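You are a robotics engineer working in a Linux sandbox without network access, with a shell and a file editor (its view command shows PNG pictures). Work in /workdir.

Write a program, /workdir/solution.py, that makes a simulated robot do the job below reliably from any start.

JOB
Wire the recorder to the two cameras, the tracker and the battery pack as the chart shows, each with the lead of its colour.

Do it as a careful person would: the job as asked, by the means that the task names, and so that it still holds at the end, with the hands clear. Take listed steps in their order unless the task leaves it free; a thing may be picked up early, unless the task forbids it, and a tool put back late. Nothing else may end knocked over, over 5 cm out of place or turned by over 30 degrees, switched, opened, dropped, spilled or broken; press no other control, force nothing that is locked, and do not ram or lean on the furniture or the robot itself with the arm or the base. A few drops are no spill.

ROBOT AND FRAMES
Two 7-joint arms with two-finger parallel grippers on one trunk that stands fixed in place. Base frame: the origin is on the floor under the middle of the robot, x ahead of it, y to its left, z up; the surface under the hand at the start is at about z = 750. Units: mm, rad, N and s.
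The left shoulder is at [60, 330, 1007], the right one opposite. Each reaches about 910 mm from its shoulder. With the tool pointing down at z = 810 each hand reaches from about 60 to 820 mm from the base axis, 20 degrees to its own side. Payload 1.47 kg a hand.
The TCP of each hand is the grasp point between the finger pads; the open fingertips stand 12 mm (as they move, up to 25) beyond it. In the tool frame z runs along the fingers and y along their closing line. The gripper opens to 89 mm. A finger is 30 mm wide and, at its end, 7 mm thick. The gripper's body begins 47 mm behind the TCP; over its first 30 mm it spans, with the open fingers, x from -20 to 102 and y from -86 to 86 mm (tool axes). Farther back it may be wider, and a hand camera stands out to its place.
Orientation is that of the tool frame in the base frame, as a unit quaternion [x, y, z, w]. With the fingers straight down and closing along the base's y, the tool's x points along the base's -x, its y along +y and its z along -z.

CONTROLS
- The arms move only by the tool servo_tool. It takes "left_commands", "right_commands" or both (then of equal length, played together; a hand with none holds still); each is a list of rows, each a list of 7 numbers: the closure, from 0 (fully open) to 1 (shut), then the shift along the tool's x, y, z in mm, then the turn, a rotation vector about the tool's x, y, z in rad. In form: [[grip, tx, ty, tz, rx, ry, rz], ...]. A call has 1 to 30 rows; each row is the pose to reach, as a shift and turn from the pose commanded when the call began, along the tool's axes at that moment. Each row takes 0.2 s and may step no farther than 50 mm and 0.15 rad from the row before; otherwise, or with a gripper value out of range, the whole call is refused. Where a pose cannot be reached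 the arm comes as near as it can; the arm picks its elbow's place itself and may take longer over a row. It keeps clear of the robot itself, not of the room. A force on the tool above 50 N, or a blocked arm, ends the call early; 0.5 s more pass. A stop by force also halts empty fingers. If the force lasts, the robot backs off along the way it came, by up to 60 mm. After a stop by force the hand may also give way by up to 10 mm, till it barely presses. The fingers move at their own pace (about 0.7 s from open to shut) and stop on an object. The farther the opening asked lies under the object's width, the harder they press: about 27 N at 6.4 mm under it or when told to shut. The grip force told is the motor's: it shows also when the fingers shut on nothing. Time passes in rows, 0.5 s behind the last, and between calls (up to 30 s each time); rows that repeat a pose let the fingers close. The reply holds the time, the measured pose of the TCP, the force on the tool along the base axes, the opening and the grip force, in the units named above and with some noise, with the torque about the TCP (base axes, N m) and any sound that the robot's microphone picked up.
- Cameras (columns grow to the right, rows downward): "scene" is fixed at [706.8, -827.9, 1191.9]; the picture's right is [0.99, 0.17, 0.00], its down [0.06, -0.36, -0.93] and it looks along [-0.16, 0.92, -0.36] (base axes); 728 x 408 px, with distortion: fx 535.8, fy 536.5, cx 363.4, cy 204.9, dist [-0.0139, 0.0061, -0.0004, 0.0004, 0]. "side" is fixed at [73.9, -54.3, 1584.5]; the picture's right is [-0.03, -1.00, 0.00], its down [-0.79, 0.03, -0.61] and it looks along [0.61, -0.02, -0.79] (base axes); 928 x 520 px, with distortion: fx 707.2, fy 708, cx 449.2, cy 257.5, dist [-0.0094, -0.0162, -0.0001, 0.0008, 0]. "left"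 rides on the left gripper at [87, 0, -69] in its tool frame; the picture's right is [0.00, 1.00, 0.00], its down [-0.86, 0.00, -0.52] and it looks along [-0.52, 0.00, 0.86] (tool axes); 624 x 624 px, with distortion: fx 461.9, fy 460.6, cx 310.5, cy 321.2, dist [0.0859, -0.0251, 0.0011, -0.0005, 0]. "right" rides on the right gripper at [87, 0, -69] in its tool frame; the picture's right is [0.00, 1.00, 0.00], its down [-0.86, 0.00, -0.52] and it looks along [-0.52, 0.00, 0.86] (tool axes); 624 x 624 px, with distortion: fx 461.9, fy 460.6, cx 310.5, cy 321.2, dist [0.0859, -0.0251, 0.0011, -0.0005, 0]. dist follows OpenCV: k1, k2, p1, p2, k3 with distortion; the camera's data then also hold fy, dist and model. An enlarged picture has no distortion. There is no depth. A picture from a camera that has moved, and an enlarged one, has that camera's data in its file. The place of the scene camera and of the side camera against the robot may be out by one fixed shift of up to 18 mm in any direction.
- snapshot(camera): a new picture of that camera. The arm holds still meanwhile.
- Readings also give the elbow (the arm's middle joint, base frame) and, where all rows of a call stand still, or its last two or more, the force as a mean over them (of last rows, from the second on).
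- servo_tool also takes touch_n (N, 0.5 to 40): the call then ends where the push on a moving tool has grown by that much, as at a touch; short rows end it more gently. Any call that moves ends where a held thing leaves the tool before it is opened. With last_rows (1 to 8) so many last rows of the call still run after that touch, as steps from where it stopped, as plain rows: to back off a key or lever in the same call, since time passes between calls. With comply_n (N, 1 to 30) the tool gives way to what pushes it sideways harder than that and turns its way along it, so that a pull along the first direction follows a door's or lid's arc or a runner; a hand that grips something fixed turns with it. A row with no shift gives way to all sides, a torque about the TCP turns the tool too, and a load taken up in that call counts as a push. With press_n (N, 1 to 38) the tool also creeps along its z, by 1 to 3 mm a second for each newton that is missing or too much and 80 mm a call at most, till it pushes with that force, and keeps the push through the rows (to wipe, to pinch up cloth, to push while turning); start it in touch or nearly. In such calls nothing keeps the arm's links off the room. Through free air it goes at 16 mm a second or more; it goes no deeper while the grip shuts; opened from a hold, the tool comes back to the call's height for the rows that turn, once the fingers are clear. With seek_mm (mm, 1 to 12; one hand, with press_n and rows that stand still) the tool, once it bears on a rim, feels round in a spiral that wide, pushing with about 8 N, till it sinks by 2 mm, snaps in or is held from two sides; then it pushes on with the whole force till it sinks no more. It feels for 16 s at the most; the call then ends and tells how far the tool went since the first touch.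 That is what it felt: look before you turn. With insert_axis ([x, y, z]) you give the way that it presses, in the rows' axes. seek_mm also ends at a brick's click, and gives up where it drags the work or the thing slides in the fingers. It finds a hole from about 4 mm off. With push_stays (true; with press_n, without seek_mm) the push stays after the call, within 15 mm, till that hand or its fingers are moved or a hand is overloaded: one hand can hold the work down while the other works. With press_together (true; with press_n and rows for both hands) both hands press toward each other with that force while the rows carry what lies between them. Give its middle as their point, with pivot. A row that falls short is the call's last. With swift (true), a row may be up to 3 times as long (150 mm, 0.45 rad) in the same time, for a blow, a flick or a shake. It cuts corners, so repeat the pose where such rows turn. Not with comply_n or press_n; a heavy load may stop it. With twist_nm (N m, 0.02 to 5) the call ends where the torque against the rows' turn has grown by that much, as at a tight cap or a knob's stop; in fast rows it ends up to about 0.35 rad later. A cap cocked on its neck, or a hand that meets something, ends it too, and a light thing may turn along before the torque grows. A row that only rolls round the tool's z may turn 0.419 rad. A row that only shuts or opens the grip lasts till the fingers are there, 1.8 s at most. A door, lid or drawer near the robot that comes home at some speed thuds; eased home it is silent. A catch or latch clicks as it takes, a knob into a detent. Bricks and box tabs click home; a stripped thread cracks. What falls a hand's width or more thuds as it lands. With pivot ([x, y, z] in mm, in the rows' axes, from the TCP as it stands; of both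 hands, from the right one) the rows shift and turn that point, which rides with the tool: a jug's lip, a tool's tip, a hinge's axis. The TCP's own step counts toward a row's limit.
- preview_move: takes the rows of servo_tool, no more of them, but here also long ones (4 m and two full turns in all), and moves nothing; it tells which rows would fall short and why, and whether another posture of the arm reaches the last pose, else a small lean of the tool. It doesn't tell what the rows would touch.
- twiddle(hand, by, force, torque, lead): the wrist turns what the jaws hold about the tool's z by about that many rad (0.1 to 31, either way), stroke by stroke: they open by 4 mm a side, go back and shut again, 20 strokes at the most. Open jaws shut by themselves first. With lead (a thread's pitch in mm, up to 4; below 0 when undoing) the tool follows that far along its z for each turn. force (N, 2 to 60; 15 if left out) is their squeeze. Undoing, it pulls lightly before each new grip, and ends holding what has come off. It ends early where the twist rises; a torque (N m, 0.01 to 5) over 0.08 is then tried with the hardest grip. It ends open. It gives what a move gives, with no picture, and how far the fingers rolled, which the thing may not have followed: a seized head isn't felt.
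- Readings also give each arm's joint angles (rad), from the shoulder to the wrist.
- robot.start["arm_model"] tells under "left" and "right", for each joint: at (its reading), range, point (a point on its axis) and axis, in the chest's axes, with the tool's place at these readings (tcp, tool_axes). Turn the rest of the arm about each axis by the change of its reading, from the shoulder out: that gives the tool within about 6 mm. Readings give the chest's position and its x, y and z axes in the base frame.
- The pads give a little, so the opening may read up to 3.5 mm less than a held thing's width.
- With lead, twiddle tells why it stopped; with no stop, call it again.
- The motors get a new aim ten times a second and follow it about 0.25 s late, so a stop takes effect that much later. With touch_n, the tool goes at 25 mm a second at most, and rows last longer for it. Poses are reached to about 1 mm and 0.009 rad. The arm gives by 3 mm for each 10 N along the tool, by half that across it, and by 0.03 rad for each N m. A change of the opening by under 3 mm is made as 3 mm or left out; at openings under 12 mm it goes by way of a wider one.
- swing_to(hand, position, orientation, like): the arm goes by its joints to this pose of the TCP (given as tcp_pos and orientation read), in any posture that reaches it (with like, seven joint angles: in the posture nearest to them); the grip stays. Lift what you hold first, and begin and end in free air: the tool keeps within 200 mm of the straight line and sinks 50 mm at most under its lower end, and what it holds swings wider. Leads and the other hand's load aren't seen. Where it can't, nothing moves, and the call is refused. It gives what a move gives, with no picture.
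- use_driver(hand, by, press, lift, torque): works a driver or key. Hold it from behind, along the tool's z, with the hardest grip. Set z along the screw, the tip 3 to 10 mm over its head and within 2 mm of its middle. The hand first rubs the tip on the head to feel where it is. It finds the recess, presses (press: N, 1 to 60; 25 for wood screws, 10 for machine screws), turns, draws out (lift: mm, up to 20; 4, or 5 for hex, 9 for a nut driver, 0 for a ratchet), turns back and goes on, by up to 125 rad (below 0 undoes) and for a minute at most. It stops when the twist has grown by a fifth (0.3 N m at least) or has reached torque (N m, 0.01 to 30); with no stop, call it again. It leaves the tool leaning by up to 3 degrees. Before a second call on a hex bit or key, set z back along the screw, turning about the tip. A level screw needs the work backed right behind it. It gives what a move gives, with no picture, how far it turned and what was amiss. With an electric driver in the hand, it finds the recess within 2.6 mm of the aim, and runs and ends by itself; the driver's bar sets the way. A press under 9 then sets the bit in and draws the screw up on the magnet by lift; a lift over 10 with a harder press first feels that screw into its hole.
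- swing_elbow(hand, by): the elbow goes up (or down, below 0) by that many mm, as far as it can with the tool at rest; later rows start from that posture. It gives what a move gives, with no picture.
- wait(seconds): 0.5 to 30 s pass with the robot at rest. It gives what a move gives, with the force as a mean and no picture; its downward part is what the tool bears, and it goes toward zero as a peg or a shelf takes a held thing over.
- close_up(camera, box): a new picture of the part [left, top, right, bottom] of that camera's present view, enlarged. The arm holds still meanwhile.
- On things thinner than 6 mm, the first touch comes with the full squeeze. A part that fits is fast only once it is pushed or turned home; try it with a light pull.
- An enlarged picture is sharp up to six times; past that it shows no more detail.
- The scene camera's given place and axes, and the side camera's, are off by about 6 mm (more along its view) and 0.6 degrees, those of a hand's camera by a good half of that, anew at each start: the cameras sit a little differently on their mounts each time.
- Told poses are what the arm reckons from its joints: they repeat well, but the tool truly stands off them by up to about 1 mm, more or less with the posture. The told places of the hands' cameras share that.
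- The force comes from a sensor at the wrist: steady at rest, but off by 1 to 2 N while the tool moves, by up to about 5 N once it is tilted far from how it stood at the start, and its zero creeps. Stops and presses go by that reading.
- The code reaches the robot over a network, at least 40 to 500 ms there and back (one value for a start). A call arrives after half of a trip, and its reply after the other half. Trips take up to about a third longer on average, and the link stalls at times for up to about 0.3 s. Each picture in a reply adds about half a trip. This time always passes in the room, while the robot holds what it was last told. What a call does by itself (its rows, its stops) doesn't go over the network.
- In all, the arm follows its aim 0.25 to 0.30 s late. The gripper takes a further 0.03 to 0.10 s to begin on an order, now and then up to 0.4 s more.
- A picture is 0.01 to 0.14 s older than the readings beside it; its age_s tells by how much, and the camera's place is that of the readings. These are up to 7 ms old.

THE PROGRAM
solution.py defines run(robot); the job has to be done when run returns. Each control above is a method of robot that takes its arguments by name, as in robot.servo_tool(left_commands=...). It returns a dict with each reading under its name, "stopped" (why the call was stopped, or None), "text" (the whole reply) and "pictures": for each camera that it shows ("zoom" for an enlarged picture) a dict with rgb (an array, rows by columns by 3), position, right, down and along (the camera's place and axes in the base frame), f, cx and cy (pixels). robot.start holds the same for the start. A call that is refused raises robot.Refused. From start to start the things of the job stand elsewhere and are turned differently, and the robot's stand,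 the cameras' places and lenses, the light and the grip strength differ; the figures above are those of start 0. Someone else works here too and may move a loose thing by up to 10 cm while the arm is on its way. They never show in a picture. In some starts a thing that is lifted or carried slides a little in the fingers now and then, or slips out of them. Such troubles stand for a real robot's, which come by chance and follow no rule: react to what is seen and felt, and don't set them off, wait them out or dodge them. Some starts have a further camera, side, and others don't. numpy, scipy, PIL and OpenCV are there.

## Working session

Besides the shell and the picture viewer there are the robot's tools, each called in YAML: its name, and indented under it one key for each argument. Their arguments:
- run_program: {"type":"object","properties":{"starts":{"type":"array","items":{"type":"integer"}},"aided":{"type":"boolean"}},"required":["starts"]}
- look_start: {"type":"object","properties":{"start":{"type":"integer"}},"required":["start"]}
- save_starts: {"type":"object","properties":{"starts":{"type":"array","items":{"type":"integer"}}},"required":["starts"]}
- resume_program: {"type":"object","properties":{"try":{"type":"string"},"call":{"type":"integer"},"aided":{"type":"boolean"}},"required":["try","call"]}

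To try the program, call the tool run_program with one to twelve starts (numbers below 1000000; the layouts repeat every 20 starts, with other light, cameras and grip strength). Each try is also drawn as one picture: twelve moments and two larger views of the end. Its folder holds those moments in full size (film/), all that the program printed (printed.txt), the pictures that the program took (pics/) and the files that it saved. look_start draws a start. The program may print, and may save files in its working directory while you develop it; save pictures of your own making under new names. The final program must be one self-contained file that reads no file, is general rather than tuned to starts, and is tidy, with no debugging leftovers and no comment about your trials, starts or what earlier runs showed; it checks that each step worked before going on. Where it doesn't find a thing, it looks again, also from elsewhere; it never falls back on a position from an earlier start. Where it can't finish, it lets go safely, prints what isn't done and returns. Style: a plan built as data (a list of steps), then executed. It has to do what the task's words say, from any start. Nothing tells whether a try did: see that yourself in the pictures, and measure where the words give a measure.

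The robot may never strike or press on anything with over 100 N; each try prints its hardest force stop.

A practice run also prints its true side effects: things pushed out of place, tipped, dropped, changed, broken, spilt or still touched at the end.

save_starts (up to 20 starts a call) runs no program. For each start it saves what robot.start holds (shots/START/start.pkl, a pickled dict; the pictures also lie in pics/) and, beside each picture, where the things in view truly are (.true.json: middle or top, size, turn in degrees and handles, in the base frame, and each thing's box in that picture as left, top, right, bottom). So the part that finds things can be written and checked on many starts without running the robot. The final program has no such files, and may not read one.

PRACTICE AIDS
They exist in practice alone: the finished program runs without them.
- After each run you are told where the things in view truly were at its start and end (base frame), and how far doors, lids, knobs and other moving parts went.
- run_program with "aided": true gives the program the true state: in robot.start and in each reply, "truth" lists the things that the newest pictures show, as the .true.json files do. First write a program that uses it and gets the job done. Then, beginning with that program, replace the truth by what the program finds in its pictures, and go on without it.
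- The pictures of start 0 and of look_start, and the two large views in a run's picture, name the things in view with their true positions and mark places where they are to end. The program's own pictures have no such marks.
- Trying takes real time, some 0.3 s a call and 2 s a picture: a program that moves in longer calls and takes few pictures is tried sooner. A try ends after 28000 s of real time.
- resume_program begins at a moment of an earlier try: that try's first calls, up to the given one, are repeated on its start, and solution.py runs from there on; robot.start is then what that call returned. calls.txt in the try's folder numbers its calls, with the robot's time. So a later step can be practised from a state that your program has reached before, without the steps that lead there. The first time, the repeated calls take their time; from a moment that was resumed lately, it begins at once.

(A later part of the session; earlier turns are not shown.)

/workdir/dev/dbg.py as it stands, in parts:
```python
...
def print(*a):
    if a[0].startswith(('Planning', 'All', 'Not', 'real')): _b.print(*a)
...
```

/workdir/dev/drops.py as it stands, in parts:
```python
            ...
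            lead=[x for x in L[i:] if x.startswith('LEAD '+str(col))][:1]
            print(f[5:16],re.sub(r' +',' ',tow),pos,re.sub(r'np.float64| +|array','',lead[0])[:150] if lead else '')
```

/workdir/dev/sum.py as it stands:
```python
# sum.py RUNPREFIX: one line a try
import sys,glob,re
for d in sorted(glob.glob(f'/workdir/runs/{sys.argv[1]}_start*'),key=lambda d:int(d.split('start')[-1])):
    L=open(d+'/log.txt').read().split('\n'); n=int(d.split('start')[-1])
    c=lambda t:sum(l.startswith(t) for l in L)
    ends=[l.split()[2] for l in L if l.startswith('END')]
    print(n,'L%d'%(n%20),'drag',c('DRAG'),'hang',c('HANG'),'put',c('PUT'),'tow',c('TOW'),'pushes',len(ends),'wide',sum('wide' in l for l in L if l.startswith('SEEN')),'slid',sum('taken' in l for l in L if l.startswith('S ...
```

run_program:
  starts: [93,95,96,98,99,271,283,285,289,274]

```text
start 93: the program ran to its end; ended at 1126 s after 849 calls; force stops 0; side effects: none; picture: runs/039_start93/film.png
truly, at the start (base frame, mm): yellow lead middle [699.0, 38.0, 753.0]; yellow plug middle [814.0, -116.0, 757.0], turned -142.0 degrees; yellow plug middle [584.0, 193.0, 757.0], turned 37.0 degrees; red lead middle [601.0, -11.0, 752.0]; red plug middle [475.0, 132.0, 755.0], turned 41.0 degrees; red plug middle [726.0, -153.0, 755.0], turned -140.0 degrees; blue lead middle [779.0, -30.0, 753.0]; blue plug middle [892.0, -180.0, 755.0], turned -141.0 degrees; blue plug middle [645.0, 93.0, 755.0], turned 62.0 degrees; green lead middle [688.0, -71.0, 752.0]; green plug middle [574.0, 83.0, 756.0], turned 36.0 degrees; green plug middle [797.0, -227.0, 756.0], turned -150.0 degrees; wiring chart middle [826.0, 143.0, 883.0], turned -45.0 degrees
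truly, at the end (base frame, mm): yellow lead middle [385.0, -116.0, 768.0]; yellow plug middle [507.0, -101.0, 786.0], turned -45.0 degrees; yellow plug middle [391.0, 16.0, 786.0], turned -45.0 degrees; red lead middle [529.0, -260.0, 767.0]; red plug middle [534.0, -131.0, 786.0], turned -45.0 degrees; red plug middle [646.0, -245.0, 786.0], turned -45.0 degrees; blue lead middle [444.0, -175.0, 768.0]; blue plug middle [563.0, -159.0, 786.0], turned -45.0 degrees; blue plug middle [448.0, -47.0, 786.0], turned -45.0 degrees; green lead middle [586.0, -318.0, 768.0]; green plug middle [591.0, -187.0, 786.0], turned -45.0 degrees; green plug middle [707.0, -304.0, 786.0], turned -45.0 degrees; shipping label middle [877.0, -340.0, 825.0], turned -45.0 degrees; camera box middle [785.0, -439.0, 771.0], turned -41.0 degrees; label feeder middle [895.0, -321.0, 787.0], turned -45.0 degrees; return carton left bottom flap middle [905.0, -594.0, 759.0], turned to 0.0 degrees (shut 90.0, open 0.0)
truly, parts that move: return carton left bottom flap turns from 90 (shut) to 0 (open) degrees: 0 at the start, 0 to 0 on the way, 0 at the end; return carton left wall turns from 90 (shut) to 0 (open) degrees: 2 at the start, 2 to 2 on the way, 2 at the end
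All four leads are plugged in.
real 882 calls 849

start 95: the program ran to its end; ended at 1113 s after 616 calls; force stops 0; side effects: none; picture: runs/039_start95/film.png
truly, at the start (base frame, mm): yellow lead middle [664.0, 31.0, 753.0]; yellow plug middle [791.0, -113.0, 757.0], turned -139.0 degrees; yellow plug middle [539.0, 176.0, 757.0], turned 41.0 degrees; red lead middle [595.0, -39.0, 752.0]; red plug middle [471.0, 105.0, 755.0], turned 41.0 degrees; red plug middle [719.0, -183.0, 755.0], turned -139.0 degrees; blue lead middle [768.0, -5.0, 752.0]; blue plug middle [895.0, -147.0, 755.0], turned -138.0 degrees; blue plug middle [642.0, 136.0, 755.0], turned 42.0 degrees; green lead middle [714.0, -62.0, 752.0]; green plug middle [565.0, 58.0, 756.0], turned 52.0 degrees; green plug middle [864.0, -180.0, 756.0], turned -128.0 degrees; wiring chart middle [783.0, 176.0, 883.0], turned -45.0 degrees
truly, at the end (base frame, mm): yellow lead middle [386.0, -116.0, 767.0]; yellow plug middle [507.0, -101.0, 786.0], turned -45.0 degrees; yellow plug middle [391.0, 16.0, 786.0], turned -45.0 degrees; red lead middle [528.0, -259.0, 766.0]; red plug middle [534.0, -130.0, 786.0], turned -45.0 degrees; red plug middle [646.0, -245.0, 785.0], turned -45.0 degrees; blue lead middle [442.0, -174.0, 768.0]; blue plug middle [562.0, -159.0, 786.0], turned -45.0 degrees; blue plug middle [448.0, -47.0, 786.0], turned -45.0 degrees; green lead middle [587.0, -318.0, 767.0]; green plug middle [591.0, -187.0, 786.0], turned -45.0 degrees; green plug middle [708.0, -304.0, 786.0], turned -45.0 degrees; shipping label middle [877.0, -340.0, 825.0], turned -45.0 degrees; camera box middle [785.0, -439.0, 771.0], turned -41.0 degrees; label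 feeder middle [895.0, -321.0, 787.0], turned -45.0 degrees; return carton left wall middle [969.0, -530.0, 759.0], turned to 2.0 degrees (shut 90.0, open 0.0)
truly, parts that move: return carton left wall turns from 90 (shut) to 0 (open) degrees: 2 at the start, 2 to 2 on the way, 2 at the end
All four leads are plugged in.
real 793 calls 616

start 96: the program ran to its end; ended at 915 s after 598 calls; force stops 0; side effects: none; picture: runs/039_start96/film.png
truly, at the start (base frame, mm): yellow lead middle [655.0, 56.0, 753.0]; yellow plug middle [793.0, -79.0, 757.0], turned -134.0 degrees; yellow plug middle [518.0, 190.0, 757.0], turned 46.0 degrees; red lead middle [640.0, -55.0, 753.0]; red plug middle [513.0, 82.0, 755.0], turned 51.0 degrees; red plug middle [758.0, -200.0, 755.0], turned -137.0 degrees; blue lead middle [734.0, 70.0, 752.0]; blue plug middle [870.0, -63.0, 755.0], turned -134.0 degrees; blue plug middle [598.0, 202.0, 755.0], turned 46.0 degrees; green lead middle [702.0, -98.0, 752.0]; green plug middle [550.0, 14.0, 756.0], turned 49.0 degrees; green plug middle [852.0, -216.0, 756.0], turned -127.0 degrees
truly, at the end (base frame, mm): yellow lead middle [386.0, -117.0, 767.0]; yellow plug middle [507.0, -101.0, 786.0], turned -45.0 degrees; yellow plug middle [391.0, 16.0, 786.0], turned -45.0 degrees; red lead middle [529.0, -260.0, 767.0]; red plug middle [534.0, -131.0, 786.0], turned -45.0 degrees; red plug middle [647.0, -245.0, 786.0], turned -45.0 degrees; blue lead middle [443.0, -175.0, 769.0]; blue plug middle [563.0, -159.0, 786.0], turned -45.0 degrees; blue plug middle [448.0, -46.0, 786.0], turned -45.0 degrees; green lead middle [586.0, -317.0, 768.0]; green plug middle [591.0, -187.0, 786.0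], turned -45.0 degrees; green plug middle [708.0, -304.0, 786.0], turned -45.0 degrees; shipping label middle [877.0, -339.0, 825.0], turned -45.0 degrees; camera box middle [785.0, -438.0, 771.0], turned -41.0 degrees; label feeder middle [895.0, -321.0, 787.0], turned -45.0 degrees; return carton left bottom flap middle [905.0, -594.0, 759.0], turned to 0.0 degrees (shut 90.0, open 0.0)
truly, parts that move: return carton left bottom flap turns from 90 (shut) to 0 (open) degrees: 0 at the start, 0 to 0 on the way, 0 at the end; return carton left wall turns from 90 (shut) to 0 (open) degrees: 2 at the start, 2 to 2 on the way, 2 at the end
All four leads are plugged in.
real 716 calls 598

start 98: the program ran to its end; ended at 899 s after 591 calls; force stops 0; side effects: none; picture: runs/039_start98/film.png
truly, at the start (base frame, mm): yellow lead middle [667.0, 59.0, 753.0]; yellow plug middle [792.0, -87.0, 757.0], turned -140.0 degrees; yellow plug middle [543.0, 206.0, 757.0], turned 40.0 degrees; red lead middle [633.0, -62.0, 752.0]; red plug middle [504.0, 77.0, 755.0], turned 39.0 degrees; red plug middle [762.0, -198.0, 755.0], turned -138.0 degrees; blue lead middle [792.0, -46.0, 752.0]; blue plug middle [912.0, -194.0, 755.0], turned -141.0 degrees; blue plug middle [672.0, 101.0, 755.0], turned 39.0 degrees; green lead middle [600.0, -3.0, 754.0]; green plug middle [499.0, 153.0, 756.0], turned 36.0 degrees; green plug middle [704.0, -156.0, 757.0], turned -142.0 degrees; wiring chart middle [844.0, 110.0, 883.0], turned -43.0 degrees
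truly, at the end (base frame, mm): yellow lead middle [386.0, -116.0, 767.0]; yellow plug middle [507.0, -101.0, 786.0], turned -45.0 degrees; yellow plug middle [391.0, 16.0, 786.0], turned -45.0 degrees; red lead middle [528.0, -259.0, 766.0]; red plug middle [534.0, -130.0, 786.0], turned -45.0 degrees; red plug middle [646.0, -245.0, 785.0], turned -45.0 degrees; blue lead middle [443.0, -174.0, 768.0]; blue plug middle [562.0, -159.0, 786.0], turned -45.0 degrees; blue plug middle [448.0, -46.0, 786.0], turned -45.0 degrees; green lead middle [587.0, -317.0, 767.0]; green plug middle [591.0, -187.0, 786.0], turned -45.0 degrees; green plug middle [708.0, -304.0, 786.0], turned -45.0 degrees; shipping label middle [877.0, -339.0, 825.0], turned -45.0 degrees; camera box middle [785.0, -438.0, 771.0], turned -41.0 degrees; label feeder middle [895.0, -321.0, 787.0], turned -45.0 degrees; return carton left bottom flap middle [905.0, -594.0, 759.0], turned to 0.0 degrees (shut 90.0, open 0.0)
truly, parts that move: return carton left bottom flap turns from 90 (shut) to 0 (open) degrees: 0 at the start, 0 to 0 on the way, 0 at the end; return carton left wall turns from 90 (shut) to 0 (open) degrees: 2 at the start, 2 to 2 on the way, 2 at the end
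All four leads are plugged in.
real 705 calls 591

start 99: the program ran to its end; ended at 986 s after 585 calls; force stops 0; side effects: none; picture: runs/039_start99/film.png
truly, at the start (base frame, mm): yellow lead middle [671.0, 49.0, 753.0]; yellow plug middle [784.0, -107.0, 757.0], turned -144.0 degrees; yellow plug middle [557.0, 204.0, 757.0], turned 36.0 degrees; red lead middle [616.0, -54.0, 752.0]; red plug middle [478.0, 78.0, 755.0], turned 46.0 degrees; red plug middle [753.0, -185.0, 755.0], turned -134.0 degrees; blue lead middle [748.0, -15.0, 752.0]; blue plug middle [863.0, -166.0, 755.0], turned -143.0 degrees; blue plug middle [634.0, 136.0, 755.0], turned 37.0 degrees; green lead middle [687.0, -76.0, 752.0]; green plug middle [561.0, 67.0, 756.0], turned 41.0 degrees; green plug middle [813.0, -219.0, 756.0], turned -139.0 degrees; wiring chart middle [798.0, 156.0, 883.0], turned -44.0 degrees
truly, at the end (base frame, mm): yellow lead middle [386.0, -116.0, 767.0]; yellow plug middle [507.0, -101.0, 786.0], turned -45.0 degrees; yellow plug middle [391.0, 16.0, 786.0], turned -45.0 degrees; red lead middle [528.0, -259.0, 767.0]; red plug middle [534.0, -131.0, 786.0], turned -45.0 degrees; red plug middle [646.0, -245.0, 785.0], turned -45.0 degrees; blue lead middle [443.0, -175.0, 769.0]; blue plug middle [562.0, -159.0, 787.0], turned -45.0 degrees; blue plug middle [448.0, -46.0, 786.0], turned -45.0 degrees; green lead middle [586.0, -317.0, 767.0]; green plug middle [591.0, -187.0, 786.0], turned -45.0 degrees; green plug middle [708.0, -304.0, 786.0], turned -45.0 degrees; shipping label middle [877.0, -340.0, 825.0], turned -45.0 degrees; camera box middle [785.0, -439.0, 771.0], turned -41.0 degrees; label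 feeder middle [895.0, -321.0, 787.0], turned -45.0 degrees; return carton left top flap middle [1032.0, -467.0, 759.0], turned to 0.0 degrees (shut 90.0, open 0.0)
truly, parts that move: return carton left bottom flap turns from 90 (shut) to 0 (open) degrees: 0 at the start, 0 to 0 on the way, 0 at the end; return carton left wall turns from 90 (shut) to 0 (open) degrees: 2 at the start, 2 to 2 on the way, 2 at the end; return carton left top flap turns from 90 (shut) to 0 (open) degrees: 0 at the start, 0 to 0 on the way, 0 at the end; return carton front top flap turns from 90 (shut) to 0 (open) degrees: 0 at the start, 0 to 0 on the way, 0 at the end
All four leads are plugged in.
real 728 calls 585

start 271: the program ran to its end; ended at 717 s after 469 calls; force stops 0; side effects: none; picture: runs/039_start271/film.png
truly, at the start (base frame, mm): yellow lead middle [686.0, 79.0, 753.0]; yellow plug middle [839.0, -36.0, 757.0], turned -131.0 degrees; yellow plug middle [532.0, 194.0, 757.0], turned 51.0 degrees; red lead middle [585.0, -25.0, 752.0]; red plug middle [460.0, 118.0, 755.0], turned 41.0 degrees; red plug middle [710.0, -168.0, 755.0], turned -139.0 degrees; blue lead middle [768.0, -7.0, 753.0]; blue plug middle [882.0, -153.0, 755.0], turned -137.0 degrees; blue plug middle [634.0, 107.0, 755.0], turned 69.0 degrees; green lead middle [676.0, -24.0, 752.0]; green plug middle [541.0, 111.0, 756.0], turned 45.0 degrees; green plug middle [811.0, -159.0, 756.0], turned -135.0 degrees
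truly, at the end (base frame, mm): yellow lead middle [385.0, -116.0, 767.0]; yellow plug middle [507.0, -101.0, 786.0], turned -45.0 degrees; yellow plug middle [391.0, 16.0, 786.0], turned -45.0 degrees; red lead middle [528.0, -259.0, 767.0]; red plug middle [534.0, -130.0, 786.0], turned -45.0 degrees; red plug middle [647.0, -245.0, 786.0], turned -45.0 degrees; blue lead middle [445.0, -173.0, 764.0]; blue plug middle [562.0, -159.0, 786.0], turned -45.0 degrees; blue plug middle [448.0, -46.0, 786.0], turned -45.0 degrees; green lead middle [587.0, -317.0, 767.0]; green plug middle [591.0, -187.0, 786.0], turned -45.0 degrees; green plug middle [708.0, -304.0, 786.0], turned -45.0 degrees; shipping label middle [877.0, -340.0, 825.0], turned -45.0 degrees; camera box middle [785.0, -439.0, 771.0], turned -41.0 degrees; label feeder middle [895.0, -321.0, 787.0], turned -45.0 degrees; return carton left bottom flap middle [905.0, -594.0, 759.0], turned to 0.0 degrees (shut 90.0, open 0.0)
truly, parts that move: return carton left bottom flap turns from 90 (shut) to 0 (open) degrees: 0 at the start, 0 to 0 on the way, 0 at the end; return carton left wall turns from 90 (shut) to 0 (open) degrees: 2 at the start, 2 to 2 on the way, 2 at the end
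All four leads are plugged in.
real 577 calls 469

start 283: the program ran to its end; ended at 634 s after 433 calls; force stops 0; side effects: none; picture: runs/039_start283/film.png
truly, at the start (base frame, mm): yellow lead middle [652.0, 42.0, 753.0]; yellow plug middle [794.0, -88.0, 757.0], turned -132.0 degrees; yellow plug middle [509.0, 171.0, 757.0], turned 48.0 degrees; red lead middle [605.0, -61.0, 752.0]; red plug middle [489.0, 90.0, 755.0], turned 38.0 degrees; red plug middle [722.0, -210.0, 755.0], turned -142.0 degrees; blue lead middle [722.0, 32.0, 752.0]; blue plug middle [859.0, -100.0, 755.0], turned -134.0 degrees; blue plug middle [587.0, 164.0, 755.0], turned 46.0 degrees; green lead middle [715.0, -56.0, 752.0]; green plug middle [582.0, 82.0, 756.0], turned 44.0 degrees; green plug middle [850.0, -190.0, 756.0], turned -136.0 degrees
truly, at the end (base frame, mm): yellow lead middle [384.0, -115.0, 766.0]; yellow plug middle [507.0, -101.0, 785.0], turned -45.0 degrees; yellow plug middle [390.0, 16.0, 786.0], turned -45.0 degrees; red lead middle [528.0, -259.0, 766.0]; red plug middle [534.0, -131.0, 786.0], turned -45.0 degrees; red plug middle [646.0, -245.0, 785.0], turned -45.0 degrees; blue lead middle [443.0, -174.0, 768.0]; blue plug middle [562.0, -159.0, 786.0], turned -45.0 degrees; blue plug middle [448.0, -47.0, 786.0], turned -45.0 degrees; green lead middle [587.0, -317.0, 767.0]; green plug middle [591.0, -187.0, 786.0], turned -45.0 degrees; green plug middle [707.0, -304.0, 786.0], turned -45.0 degrees; shipping label middle [877.0, -340.0, 825.0], turned -45.0 degrees; camera box middle [785.0, -439.0, 771.0], turned -41.0 degrees; label feeder middle [895.0, -321.0, 787.0], turned -45.0 degrees; return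 carton left bottom flap middle [905.0, -594.0, 759.0], turned to 0.0 degrees (shut 90.0, open 0.0)
truly, parts that move: return carton left bottom flap turns from 90 (shut) to 0 (open) degrees: 0 at the start, 0 to 0 on the way, 0 at the end; return carton left wall turns from 90 (shut) to 0 (open) degrees: 2 at the start, 2 to 2 on the way, 2 at the end
All four leads are plugged in.
real 535 calls 433

start 285: the program ran to its end; ended at 803 s after 492 calls; force stops 0; side effects: none; picture: runs/039_start285/film.png
truly, at the start (base frame, mm): yellow lead middle [635.0, 0.0, 756.0]; yellow plug middle [784.0, -111.0, 758.0], turned -118.0 degrees; yellow plug middle [508.0, 141.0, 757.0], turned 42.0 degrees; red lead middle [583.0, -29.0, 752.0]; red plug middle [462.0, 119.0, 755.0], turned 39.0 degrees; red plug middle [703.0, -175.0, 755.0], turned -141.0 degrees; blue lead middle [719.0, -52.0, 752.0]; blue plug middle [808.0, -216.0, 755.0], turned -140.0 degrees; blue plug middle [636.0, 114.0, 755.0], turned 28.0 degrees; green lead middle [699.0, -59.0, 753.0]; green plug middle [537.0, 9.0, 756.0], turned 90.0 degrees; green plug middle [839.0, -182.0, 756.0], turned -130.0 degrees
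truly, at the end (base frame, mm): yellow lead middle [385.0, -116.0, 766.0]; yellow plug middle [507.0, -101.0, 785.0], turned -45.0 degrees; yellow plug middle [391.0, 16.0, 786.0], turned -45.0 degrees; red lead middle [527.0, -259.0, 768.0]; red plug middle [534.0, -131.0, 786.0], turned -45.0 degrees; red plug middle [646.0, -245.0, 785.0], turned -45.0 degrees; blue lead middle [443.0, -174.0, 768.0]; blue plug middle [563.0, -159.0, 786.0], turned -45.0 degrees; blue plug middle [448.0, -47.0, 786.0], turned -45.0 degrees; green lead middle [587.0, -317.0, 767.0]; green plug middle [591.0, -187.0, 786.0], turned -45.0 degrees; green plug middle [707.0, -304.0, 786.0], turned -45.0 degrees; shipping label middle [877.0, -340.0, 825.0], turned -45.0 degrees; camera box middle [785.0, -439.0, 771.0], turned -41.0 degrees; label feeder middle [895.0, -321.0, 787.0], turned -45.0 degrees; return carton left bottom flap middle [905.0, -594.0, 759.0], turned to 0.0 degrees (shut 90.0, open 0.0)
truly, parts that move: return carton left bottom flap turns from 90 (shut) to 0 (open) degrees: 0 at the start, 0 to 0 on the way, 0 at the end; return carton left wall turns from 90 (shut) to 0 (open) degrees: 2 at the start, 2 to 2 on the way, 2 at the end
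All four leads are plugged in.
real 643 calls 492

start 289: the program ran to its end; ended at 821 s after 478 calls; force stops 0; side effects: none; picture: runs/039_start289/film.png
truly, at the start (base frame, mm): yellow lead middle [639.0, 25.0, 753.0]; yellow plug middle [787.0, -89.0, 757.0], turned -122.0 degrees; yellow plug middle [497.0, 150.0, 757.0], turned 53.0 degrees; red lead middle [613.0, -93.0, 752.0]; red plug middle [473.0, 36.0, 755.0], turned 47.0 degrees; red plug middle [753.0, -221.0, 755.0], turned -133.0 degrees; blue lead middle [749.0, 4.0, 752.0]; blue plug middle [889.0, -126.0, 755.0], turned -133.0 degrees; blue plug middle [610.0, 132.0, 755.0], turned 47.0 degrees; green lead middle [722.0, -67.0, 753.0]; green plug middle [586.0, 61.0, 757.0], turned 46.0 degrees; green plug middle [852.0, -203.0, 756.0], turned -136.0 degrees; wiring chart middle [779.0, 178.0, 883.0], turned -42.0 degrees
truly, at the end (base frame, mm): yellow lead middle [385.0, -116.0, 767.0]; yellow plug middle [507.0, -101.0, 785.0], turned -45.0 degrees; yellow plug middle [391.0, 16.0, 786.0], turned -45.0 degrees; red lead middle [528.0, -259.0, 767.0]; red plug middle [534.0, -130.0, 786.0], turned -45.0 degrees; red plug middle [647.0, -245.0, 786.0], turned -45.0 degrees; blue lead middle [444.0, -175.0, 767.0]; blue plug middle [563.0, -159.0, 786.0], turned -45.0 degrees; blue plug middle [449.0, -47.0, 786.0], turned -45.0 degrees; green lead middle [590.0, -317.0, 765.0]; green plug middle [591.0, -187.0, 786.0], turned -45.0 degrees; green plug middle [708.0, -304.0, 786.0], turned -45.0 degrees; shipping label middle [877.0, -339.0, 825.0], turned -45.0 degrees; camera box middle [785.0, -438.0, 771.0], turned -41.0 degrees; label feeder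 middle [895.0, -321.0, 787.0], turned -45.0 degrees; return carton left bottom flap middle [905.0, -594.0, 759.0], turned to 0.0 degrees (shut 90.0, open 0.0)
truly, parts that move: return carton left bottom flap turns from 90 (shut) to 0 (open) degrees: 0 at the start, 0 to 0 on the way, 0 at the end; return carton left wall turns from 90 (shut) to 0 (open) degrees: 2 at the start, 2 to 2 on the way, 2 at the end
All four leads are plugged in.
real 644 calls 478

start 274: the program ran to its end; ended at 824 s after 499 calls; force stops 0; side effects: none; picture: runs/039_start274/film.png
truly, at the start (base frame, mm): yellow lead middle [638.0, 35.0, 753.0]; yellow plug middle [781.0, -94.0, 757.0], turned -132.0 degrees; yellow plug middle [496.0, 164.0, 757.0], turned 48.0 degrees; red lead middle [554.0, -43.0, 752.0]; red plug middle [420.0, 93.0, 755.0], turned 45.0 degrees; red plug middle [687.0, -178.0, 755.0], turned -135.0 degrees; blue lead middle [695.0, 72.0, 752.0]; blue plug middle [839.0, -53.0, 755.0], turned -131.0 degrees; blue plug middle [553.0, 197.0, 755.0], turned 49.0 degrees; green lead middle [621.0, -19.0, 752.0]; green plug middle [475.0, 103.0, 756.0], turned 50.0 degrees; green plug middle [767.0, -142.0, 756.0], turned -130.0 degrees; camera box middle [785.0, -439.0, 771.0], turned -41.0 degrees; shipping label middle [877.0, -340.0, 825.0], turned -45.0 degrees
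truly, at the end (base frame, mm): yellow lead middle [385.0, -115.0, 767.0]; yellow plug middle [507.0, -101.0, 786.0], turned -45.0 degrees; yellow plug middle [391.0, 16.0, 786.0], turned -45.0 degrees; red lead middle [527.0, -259.0, 769.0]; red plug middle [534.0, -131.0, 786.0], turned -45.0 degrees; red plug middle [646.0, -245.0, 786.0], turned -45.0 degrees; blue lead middle [443.0, -174.0, 768.0]; blue plug middle [563.0, -159.0, 786.0], turned -45.0 degrees; blue plug middle [448.0, -46.0, 786.0], turned -45.0 degrees; green lead middle [586.0, -317.0, 767.0]; green plug middle [591.0, -187.0, 786.0], turned -45.0 degrees; green plug middle [707.0, -304.0, 786.0], turned -45.0 degrees; shipping label middle [877.0, -340.0, 825.0], turned -45.0 degrees; camera box middle [785.0, -439.0, 771.0], turned -41.0 degrees; label feeder middle [895.0, -321.0, 787.0], turned -45.0 degrees; return carton left bottom flap middle [905.0, -594.0, 759.0], turned to 0.0 degrees (shut 90.0, open 0.0)
truly, parts that move: return carton left bottom flap turns from 90 (shut) to 0 (open) degrees: 0 at the start, 0 to 0 on the way, 0 at the end; return carton left wall turns from 90 (shut) to 0 (open) degrees: 2 at the start, 2 to 2 on the way, 2 at the end
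All four leads are plugged in.
real 642 calls 499
```

```bash
cd /workdir; cp -r src dev/src_039; python3 dev/sum.py 039; cat runs/03[79]*/log.txt | grep "^TOW" | sed -E 's/[][]/ /g' | python3 -c "
import sys,numpy as np
R=np.array([[float(x) for x in l.split()[1:]] for l in sys.stdin])
h=np.radians(R[:,6]); H=R[:,3:5]+310*np.c_[np.cos(h),np.sin(h)]
print(len(H), np.percentile(H[:,0],[0,5,10,25,50,75,100]).round(), (H[:,0]<-30).mean())
for r,hh in sorted(zip(R.tolist(),H.tolist()),key=lambda x:x[1][0])[:14]: print(np.round(r[:2]),np.round(r[3:5]),r[6],np.round(hh))
"; F='s/np.float64//g; s/([0-9]\.[0-9])[0-9]+/\1/g; s/  */ /g'; grep -E "^(FAULT|PUT|END|GRIP|SLIDE|SEEN|GRASP)" runs/039_start93/log.txt | sed -E "$F" | cut -c1-110 | grep -n "" | sed -n 1,140p | awk '/END False/{c++; if(c>3) next} !/END False/{c=0} {print}' | tail -90
```

```text
93 L13 drag 1 hang 0 put 11 tow 4 pushes 21 wide 0 slid 2 []
95 L15 drag 1 hang 0 put 8 tow 4 pushes 8 wide 0 slid 2 []
96 L16 drag 0 hang 0 put 8 tow 6 pushes 8 wide 0 slid 1 []
98 L18 drag 0 hang 0 put 8 tow 4 pushes 8 wide 0 slid 2 []
99 L19 drag 0 hang 0 put 8 tow 4 pushes 8 wide 0 slid 1 []
271 L11 drag 1 hang 1 put 0 tow 4 pushes 8 wide 0 slid 0 []
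274 L14 drag 2 hang 0 put 0 tow 4 pushes 8 wide 0 slid 1 []
283 L3 drag 0 hang 0 put 0 tow 4 pushes 8 wide 0 slid 0 []
285 L5 drag 1 hang 0 put 1 tow 5 pushes 8 wide 0 slid 1 []
289 L9 drag 1 hang 1 put 0 tow 5 pushes 8 wide 0 slid 1 []
96 [-108.  -44.  -28.  -13.    2.   13.   55.] 0.09375
[162. 181.] [146. 170.] 215.0 [-108.   -8.]
[248. 205.] [174. 153.] 215.0 [-80. -25.]
[221. 138.] [203. 146.] 155.0 [-78. 277.]
[272. 132.] [217. 158.] 155.0 [-64. 289.]
[223. 155.] [207. 143.] 215.0 [-47. -35.]
[283. 135.] [237. 156.] 155.0 [-44. 287.]
[296. 159.] [249. 176.] 160.0 [-42. 282.]
[284. 138.] [239. 159.] 155.0 [-42. 290.]
[311. 233.] [221. 170.] 215.0 [-33.  -8.]
[240. 161.] [224. 149.] 215.0 [-30. -28.]
[350. 188.] [266. 157.] 200.0 [-25.  51.]
[264. 163.] [231. 140.] 215.0 [-23. -37.]
[367. 177.] [259. 126.] 205.0 [-22.  -5.]
[298. 147.] [269. 136.] 200.0 [-22.  30.]
17:PUT left 0 (0, 0) [205. -74.1 25.7 ]
18:SEEN red USB-A False [204.6 -63.0 5.5 ] [124. -0. 0.] 0.0
19:SEEN red USB-A False [204.9 -63.3 5.5 ] [124. -0. 0.] 0.0
20:GRASP [207.9 -67.8 25.7 ] [124.0 -0. 0. ] 28 -8.4
21:GRIP left USB-A 17.1 [ 19.7 -0. -20.0] 0.2 0.1 [ 0. -0.3 -0.1]
22:SLIDE left [ 0.0 0.1 0.0 -0.4 -0.8] 0.1 
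23:END True True [205.2 9.6 35.8] [0.3 3.0 0.8 ]
24:FAULT regrip camera A
25:PUT right 0 (0, 0) [365. -70.4 25.7 ]
26:SEEN red USB-C False [364.5 -66. 5. ] [91. -0. 0.] 0.0
27:GRASP [364.5 -70. 25.7 ] [-89.4 -0. 0. ] 25 -7.5
28:GRIP right USB-C 14.0 [-19.9 -0. -21.3] 0.9 0.1 [180. -0. 0.]
29:SLIDE right [-1.5 0.1 -0.2 -1.7 -0.9] 0.1 
30:END True True [365.3 5.8 35.9] [ 3.0 5.4 -2.4 ]
31:SEEN green barrel False [ 81.7 163.9 6.5 ] [171. -0. 0.] 0.0
32:GRASP [ 87.6 163. 25.7 ] [170.8 -0. 0. ] 24 -7.1
33:GRIP left barrel 13.3 [ 19.9 0. -19.4] 0.3 0.1 [ 0. -0.0 0.6]
34:SEEN green barrel False [321.3 129.3 6.5 ] [-11. -0. 0.] 0.0
35:SEEN green barrel False [320.9 129.1 6.5 ] [-11. -0. 0.] 0.0
36:GRASP [315.0 130.3 25.7 ] [168.5 -0. 0. ] 24 -7.1
37:GRIP right barrel 13.3 [-20.1 -0. -18.6 ] 0.7 0.1 [180. 0.1 0.0]
38:FAULT regrip recorder POWER
39:PUT left -10 (0, 0) [281.6 -74.9 28.4]
40:SEEN green barrel False [284.9 -65.7 6.5 ] [116. -0. 0.] 0.0
41:GRASP [286.5 -72.9 30.0] [115.6 -16. -4. ] 24 18.4
42:GRIP left barrel 13.3 [ 27.1 -0. -17.2] -0.1 0.1 [ 0. 16.2 4.4]
43:SLIDE left [ 0.1 0.2 -0.1 0.4 -3.1] 0.1 taken
44:END True True [285. 11.0 34.9] [-0.0 2.2 -0.4 ]
45:FAULT regrip battery
46:PUT right 0 (0, 0) [450. -75.1 25.7 ]
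47:SEEN green barrel False [449.3 -68.3 6.5 ] [89. -0. 0.] 0.0
48:GRASP [449.1 -74.3 25.7 ] [-91.1 -0. 0. ] 24 -7.1
49:GRIP right barrel 12.9 [-20.1 0. -19.4] 0.9 0.1 [180. -0.2 -0.2]
50:SLIDE right [-1.1 0.0 -0.3 -0.9 -1.1] 0.1 
51:END True True [450.1 9.9 35.7] [ 3.9 5.8 -3.1 ]
52:GRASP [124.7 222. 29.7 ] [180. -0. 0.] 33 -4.8
53:SEEN blue USB-C False [120.1 168.1 5. ] [-170. -0. 0.] 0.1
54:GRASP [124.1 168.8 25.7 ] [-170.1 -0. 0. ] 25 -7.5
55:GRIP left USB-C 14.0 [ 20.2 0. -20.7] 0.6 0.2 [0. 0.1 0.2]
56:SEEN blue USB-A False [303.5 133.2 5.5 ] [17. -0. 0.] 0.0
57:SEEN blue USB-A False [303.4 133.1 5.5 ] [17. -0. 0.] 0.0
58:GRASP [298.2 131.5 25.7 ] [-162.8 -0. 0. ] 28 -8.4
59:GRIP right USB-A 16.8 [-20.0 0. -20.8] 0.8 0.1 [180. 0.1 -0.0]
60:FAULT regrip camera B
61:PUT left 0 (0, 0) [ 85. -71.2 25.7 ]
62:SEEN blue USB-C False [ 85.4 -64.3 5. ] [121. -0. 0.] 0.1
63:SEEN blue USB-C False [ 85.5 -64.5 5. ] [121. -0. 0.] 0.0
64:GRASP [ 87.5 -68.0 25.7 ] [121.0 -0. 0. ] 25 -7.5
65:GRIP left USB-C 14.0 [ 19.8 0. -20.7] -0.2 0.2 [-0. -0.0 0.0]
66:SLIDE left [-0.2 0.1 -0.5 -2.5 -1.0] 0.1 
67:END True True [85.0 6.3 35.8] [0.4 3.6 0.4 ]
68:FAULT regrip recorder CAM B
69:PUT right 0 (0, 0) [245. -74.0 25.7 ]
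70:SEEN blue USB-A False [244.5 -68.2 5.5 ] [90. -0. 0.] 0.0
71:GRASP [244.5 -73.7 25.7 ] [-90.2 -0. 0. ] 28 -8.4
72:GRIP right USB-A 16.8 [-20.4 -0. -20.5] -0.4 0.1 [180. 0.1 -0.4]
73:SLIDE right [-1.2 0.0 -0.7 -4.3 -0.4] 0.1 taken
74:END True True [245.3 9.4 35.9] [ 2.1 7.8 -5. ]
75:SEEN yellow network False [ 11.4 250.1 7. ] [172. -0. 0.] 0.1
76:GRASP [ 18.9 249.1 25.7 ] [172.2 -0. 0. ] 27 -7.4
77:GRIP left network 16.1 [ 19.8 0. -18.4] 0.5 0.1 [ 0. -0.2 0.1]
78:SEEN yellow network False [272.5 141.9 7. ] [24. -0. 0.] 0.0
79:SEEN yellow network False [272.3 141.8 7. ] [25. -0. 0.] 0.0
80:GRASP [265.5 138.7 25.7 ] [-155.4 -0. 0. ] 27 -8.1
81:GRIP right network 16.1 [-19.7 0. -19.3 ] 0.7 0.1 [180. -0.1 0.3]
82:FAULT regrip tracker
83:PUT left 0 (0, 0) [ -0. -77.8 25.7]
84:SEEN yellow network False [ -0.2 -68.2 7. ] [121. -0. 0.] 0.1
85:SEEN yellow network False [ -0.0 -68.1 7. ] [122. -0. 0.] 0.1
86:GRASP [ 3.9 -74.5 25.7 ] [122.1 -0. 0. ] 27 -8.1
87:GRIP left network 16.1 [ 20.1 0. -18.4] -0.1 0.1 [ 0. -0.4 0.2 ]
88:SLIDE left [ 0.8 0.1 -0.9 -0.1 -0.9] 0.1 
89:END True True [ 0.3 12.9 36. ] [-0.4 4.2 1.8 ]
90:FAULT regrip recorder NET
91:PUT right 0 (0, 0) [165. -77.7 25.7 ]
92:SEEN yellow network False [163.9 -71.1 7. ] [89. -0. 0.] 0.0
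93:GRASP [163.8 -78.6 25.7 ] [-90.5 -0. 0. ] 27 -8.1
94:GRIP right network 16.1 [-19.9 0. -19.2] 0.6 0.1 [180. -0. 0.]
95:SLIDE right [-1.6 -0.0 -0.9 -3.3 -0.0] 0.1 
96:END False False [165.3 6.4 36.3] [1.2 2.8 0.3 ]
97:END False False [164.9 -2.8 33.7 ] [0.0 0.0 0.1 ]
98:END False False [165.2 6.2 36.0] [ 1.7 8.2 -11.2 ]
107:PUT right 0 (0, 0) [165. -77.9 25.7]
108:SEEN yellow network False [164.1 -70.2 7. ] [89. -0. 0.] 0.0
109:GRASP [164.0 -77.7 25.7 ] [-90.9 -0. 0. ] 27 -8.1
110:GRIP right network 16.1 [-19.9 0. -18.0] 0.9 0.1 [180. -0. 0.]
111:SLIDE right [-1.7 -0.0 -0.8 -3.0 -0.8] 0.1 
112:END False False [165.2 5.2 36.5] [-0.5 2.4 0.8 ]
113:END False False [165.1 8.3 35.7] [ 0.8 7.9 -4.4 ]
114:END True True [165.3 12.0 35.9] [-0.0 4.1 -3.9 ]
```

```bash
cd /workdir; cat dev/build.sh; wc -l src/*.py; ls runs | tail -15; grep -n "PUSH" runs/039_start93/log.txt | cut -c1-220 | head -60
```

```text
#!/bin/bash
cd /workdir
if [ "$1" = final ]; then cat src/[0-8]*.py | grep -v '#dev$' > solution.py
else cat src/[0-8]*.py $@ dev/dbg.py > solution.py; fi
python3 -m py_compile solution.py
  162 src/10_base.py
  140 src/20_rail.py
  293 src/30_leads.py
  138 src/40_grasp.py
  172 src/50_arms.py
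  133 src/60_bench.py
  200 src/70_plugs.py
  348 src/80_job.py
 1586 total
037_start266
037_start267
037_start268
037_start269
038_start269
039_start271
039_start274
039_start283
039_start285
039_start289
039_start93
039_start95
039_start96
039_start98
039_start99
179:PUSH [205.11 -10.87  35.66] [-0.42 -0.14  0.5 ]
181:PUSH [204.96  -8.33  35.56] [-0.71 -0.43  0.5 ]
183:PUSH [205.59  -5.99  36.06] [-0.78 -0.21  0.4 ]
185:PUSH [205.16  -3.17  35.56] [-0.42 -0.43  0.6 ]
187:PUSH [205.15  -0.62  36.36] [-0.63 -0.78  0.1 ]
189:PUSH [204.69   1.11  35.8 ] [-0.28 -2.55  1.2 ]
191:PUSH [204.65   1.62  35.53] [ 0.22 -4.45  0.9 ]
193:PUSH [204.9    2.36  35.67] [ 0.44 -6.22  0.8 ]
195:PUSH [205.04   2.67  35.7 ] [ 0.8  -8.27  0.4 ]
197:PUSH [205.06   2.97  35.72] [  1.72 -10.74  -0.2 ]
199:PUSH [205.02   4.73  35.72] [  0.17 -11.6   -0.1 ]
201:PUSH [204.91   4.97  35.77] [  0.88 -13.29  -0.2 ]
203:PUSH [205.08   5.43  35.82] [  2.16 -15.83  -0.8 ]
205:PUSH [205.18   9.61  35.71] [ -0.81 -14.29   0.1 ]
244:PUSH [364.6  -10.74  35.02] [ 0.21  0.21 -0.2 ]
246:PUSH [365.28  -8.66  35.88] [ 0.07  0.07 -0.1 ]
248:PUSH [365.08  -5.72  36.12] [ 0.21  0.07 -0.1 ]
250:PUSH [364.8   -4.3   35.72] [ 0.   0.  -0.3]
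252:PUSH [365.13  -2.01  35.88] [-0.07 -1.77  1.3 ]
254:PUSH [365.74  -0.31  36.08] [-0.27 -3.96  3.  ]
256:PUSH [365.92   0.2   36.21] [-0.55 -6.65  2.4 ]
258:PUSH [365.81   0.66  36.08] [ -2.45 -10.26   4.  ]
260:PUSH [365.8    1.26  35.89] [ -1.81 -11.88   3.4 ]
262:PUSH [365.35   2.64  35.84] [ -2.23 -15.28   4.6 ]
264:PUSH [365.4    5.91  35.77] [ -1.31 -12.94   2.5 ]
369:PUSH [284.89 -12.47  34.71] [ 0.   -0.57 -0.3 ]
371:PUSH [285.28  -9.93  35.89] [-0.14  0.14  0.1 ]
373:PUSH [284.85  -6.68  35.89] [-0.14 -0.14  0.  ]
375:PUSH [284.7   -3.71  35.79] [-0.21  0.21 -0.1 ]
377:PUSH [285.41  -1.58  35.59] [-0.07  0.35 -0.2 ]
379:PUSH [285.11   1.02  35.49] [-0.    0.57  0.  ]
381:PUSH [285.1    1.75  35.24] [ 1.2 -1.2 -1.3]
383:PUSH [285.01   3.19  35.28] [-0.49 -3.18 -1.5 ]
385:PUSH [285.13   4.01  35.26] [ 0.44 -4.95 -1.9 ]
387:PUSH [285.16   4.34  35.25] [-0.13 -6.51 -0.8 ]
389:PUSH [285.01   5.6   35.27] [ 1.29 -8.06 -1.4 ]
391:PUSH [285.05   6.13  35.34] [-0.19 -9.83 -1.  ]
393:PUSH [285.1    6.28  35.29] [  0.59 -11.45  -1.5 ]
395:PUSH [285.02   6.73  35.23] [ -1.03 -13.37   0.2 ]
397:PUSH [285.08  10.94  35.1 ] [  1.37 -12.94   0.2 ]
435:PUSH [450.44 -11.42  35.71] [-0.07  0.07  0.  ]
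437:PUSH [450.15  -8.31  35.61] [ 0.28  0.   -0.1 ]
439:PUSH [449.79  -5.7   36.21] [ 0.   -0.14  0.1 ]
441:PUSH [450.42  -3.78  36.01] [0. 0. 0.]
443:PUSH [450.04  -0.55  36.28] [-0.07  0.07 -0.1 ]
445:PUSH [450.59   0.69  35.83] [-0.99 -1.84  0.3 ]
447:PUSH [450.2    1.92  36.07] [-0.98 -4.1   1.3 ]
449:PUSH [450.22   2.83  35.75] [-0.76 -6.44  1.9 ]
451:PUSH [450.24   4.08  35.91] [-2.1  -7.92  1.7 ]
453:PUSH [450.15   4.82  35.86] [ -3.72 -11.25   3.1 ]
455:PUSH [450.15   5.18  35.86] [ -2.51 -13.02   3.3 ]
457:PUSH [450.21   9.92  35.66] [ -1.04 -10.68   0.9 ]
608:PUSH [ 85.05 -11.31  35.29] [0.07 0.21 0.  ]
610:PUSH [85.4  -9.11 35.89] [ 0.   -0.14  0.  ]
612:PUSH [84.26 -6.71 34.79] [ 0.14 -0.42 -0.1 ]
614:PUSH [84.96 -4.02 35.69] [ 0.43 -0.56  0.2 ]
616:PUSH [85.45 -1.83 35.49] [ 0.5  -0.07 -0.3 ]
618:PUSH [85.32 -0.08 35.87] [ 0.5 -2.9 -0.3]
620:PUSH [85.45  0.28 35.81] [ 0.08 -4.6  -0.3 ]
622:PUSH [85.45  0.58 35.74] [-0.41 -6.22  1.  ]
```

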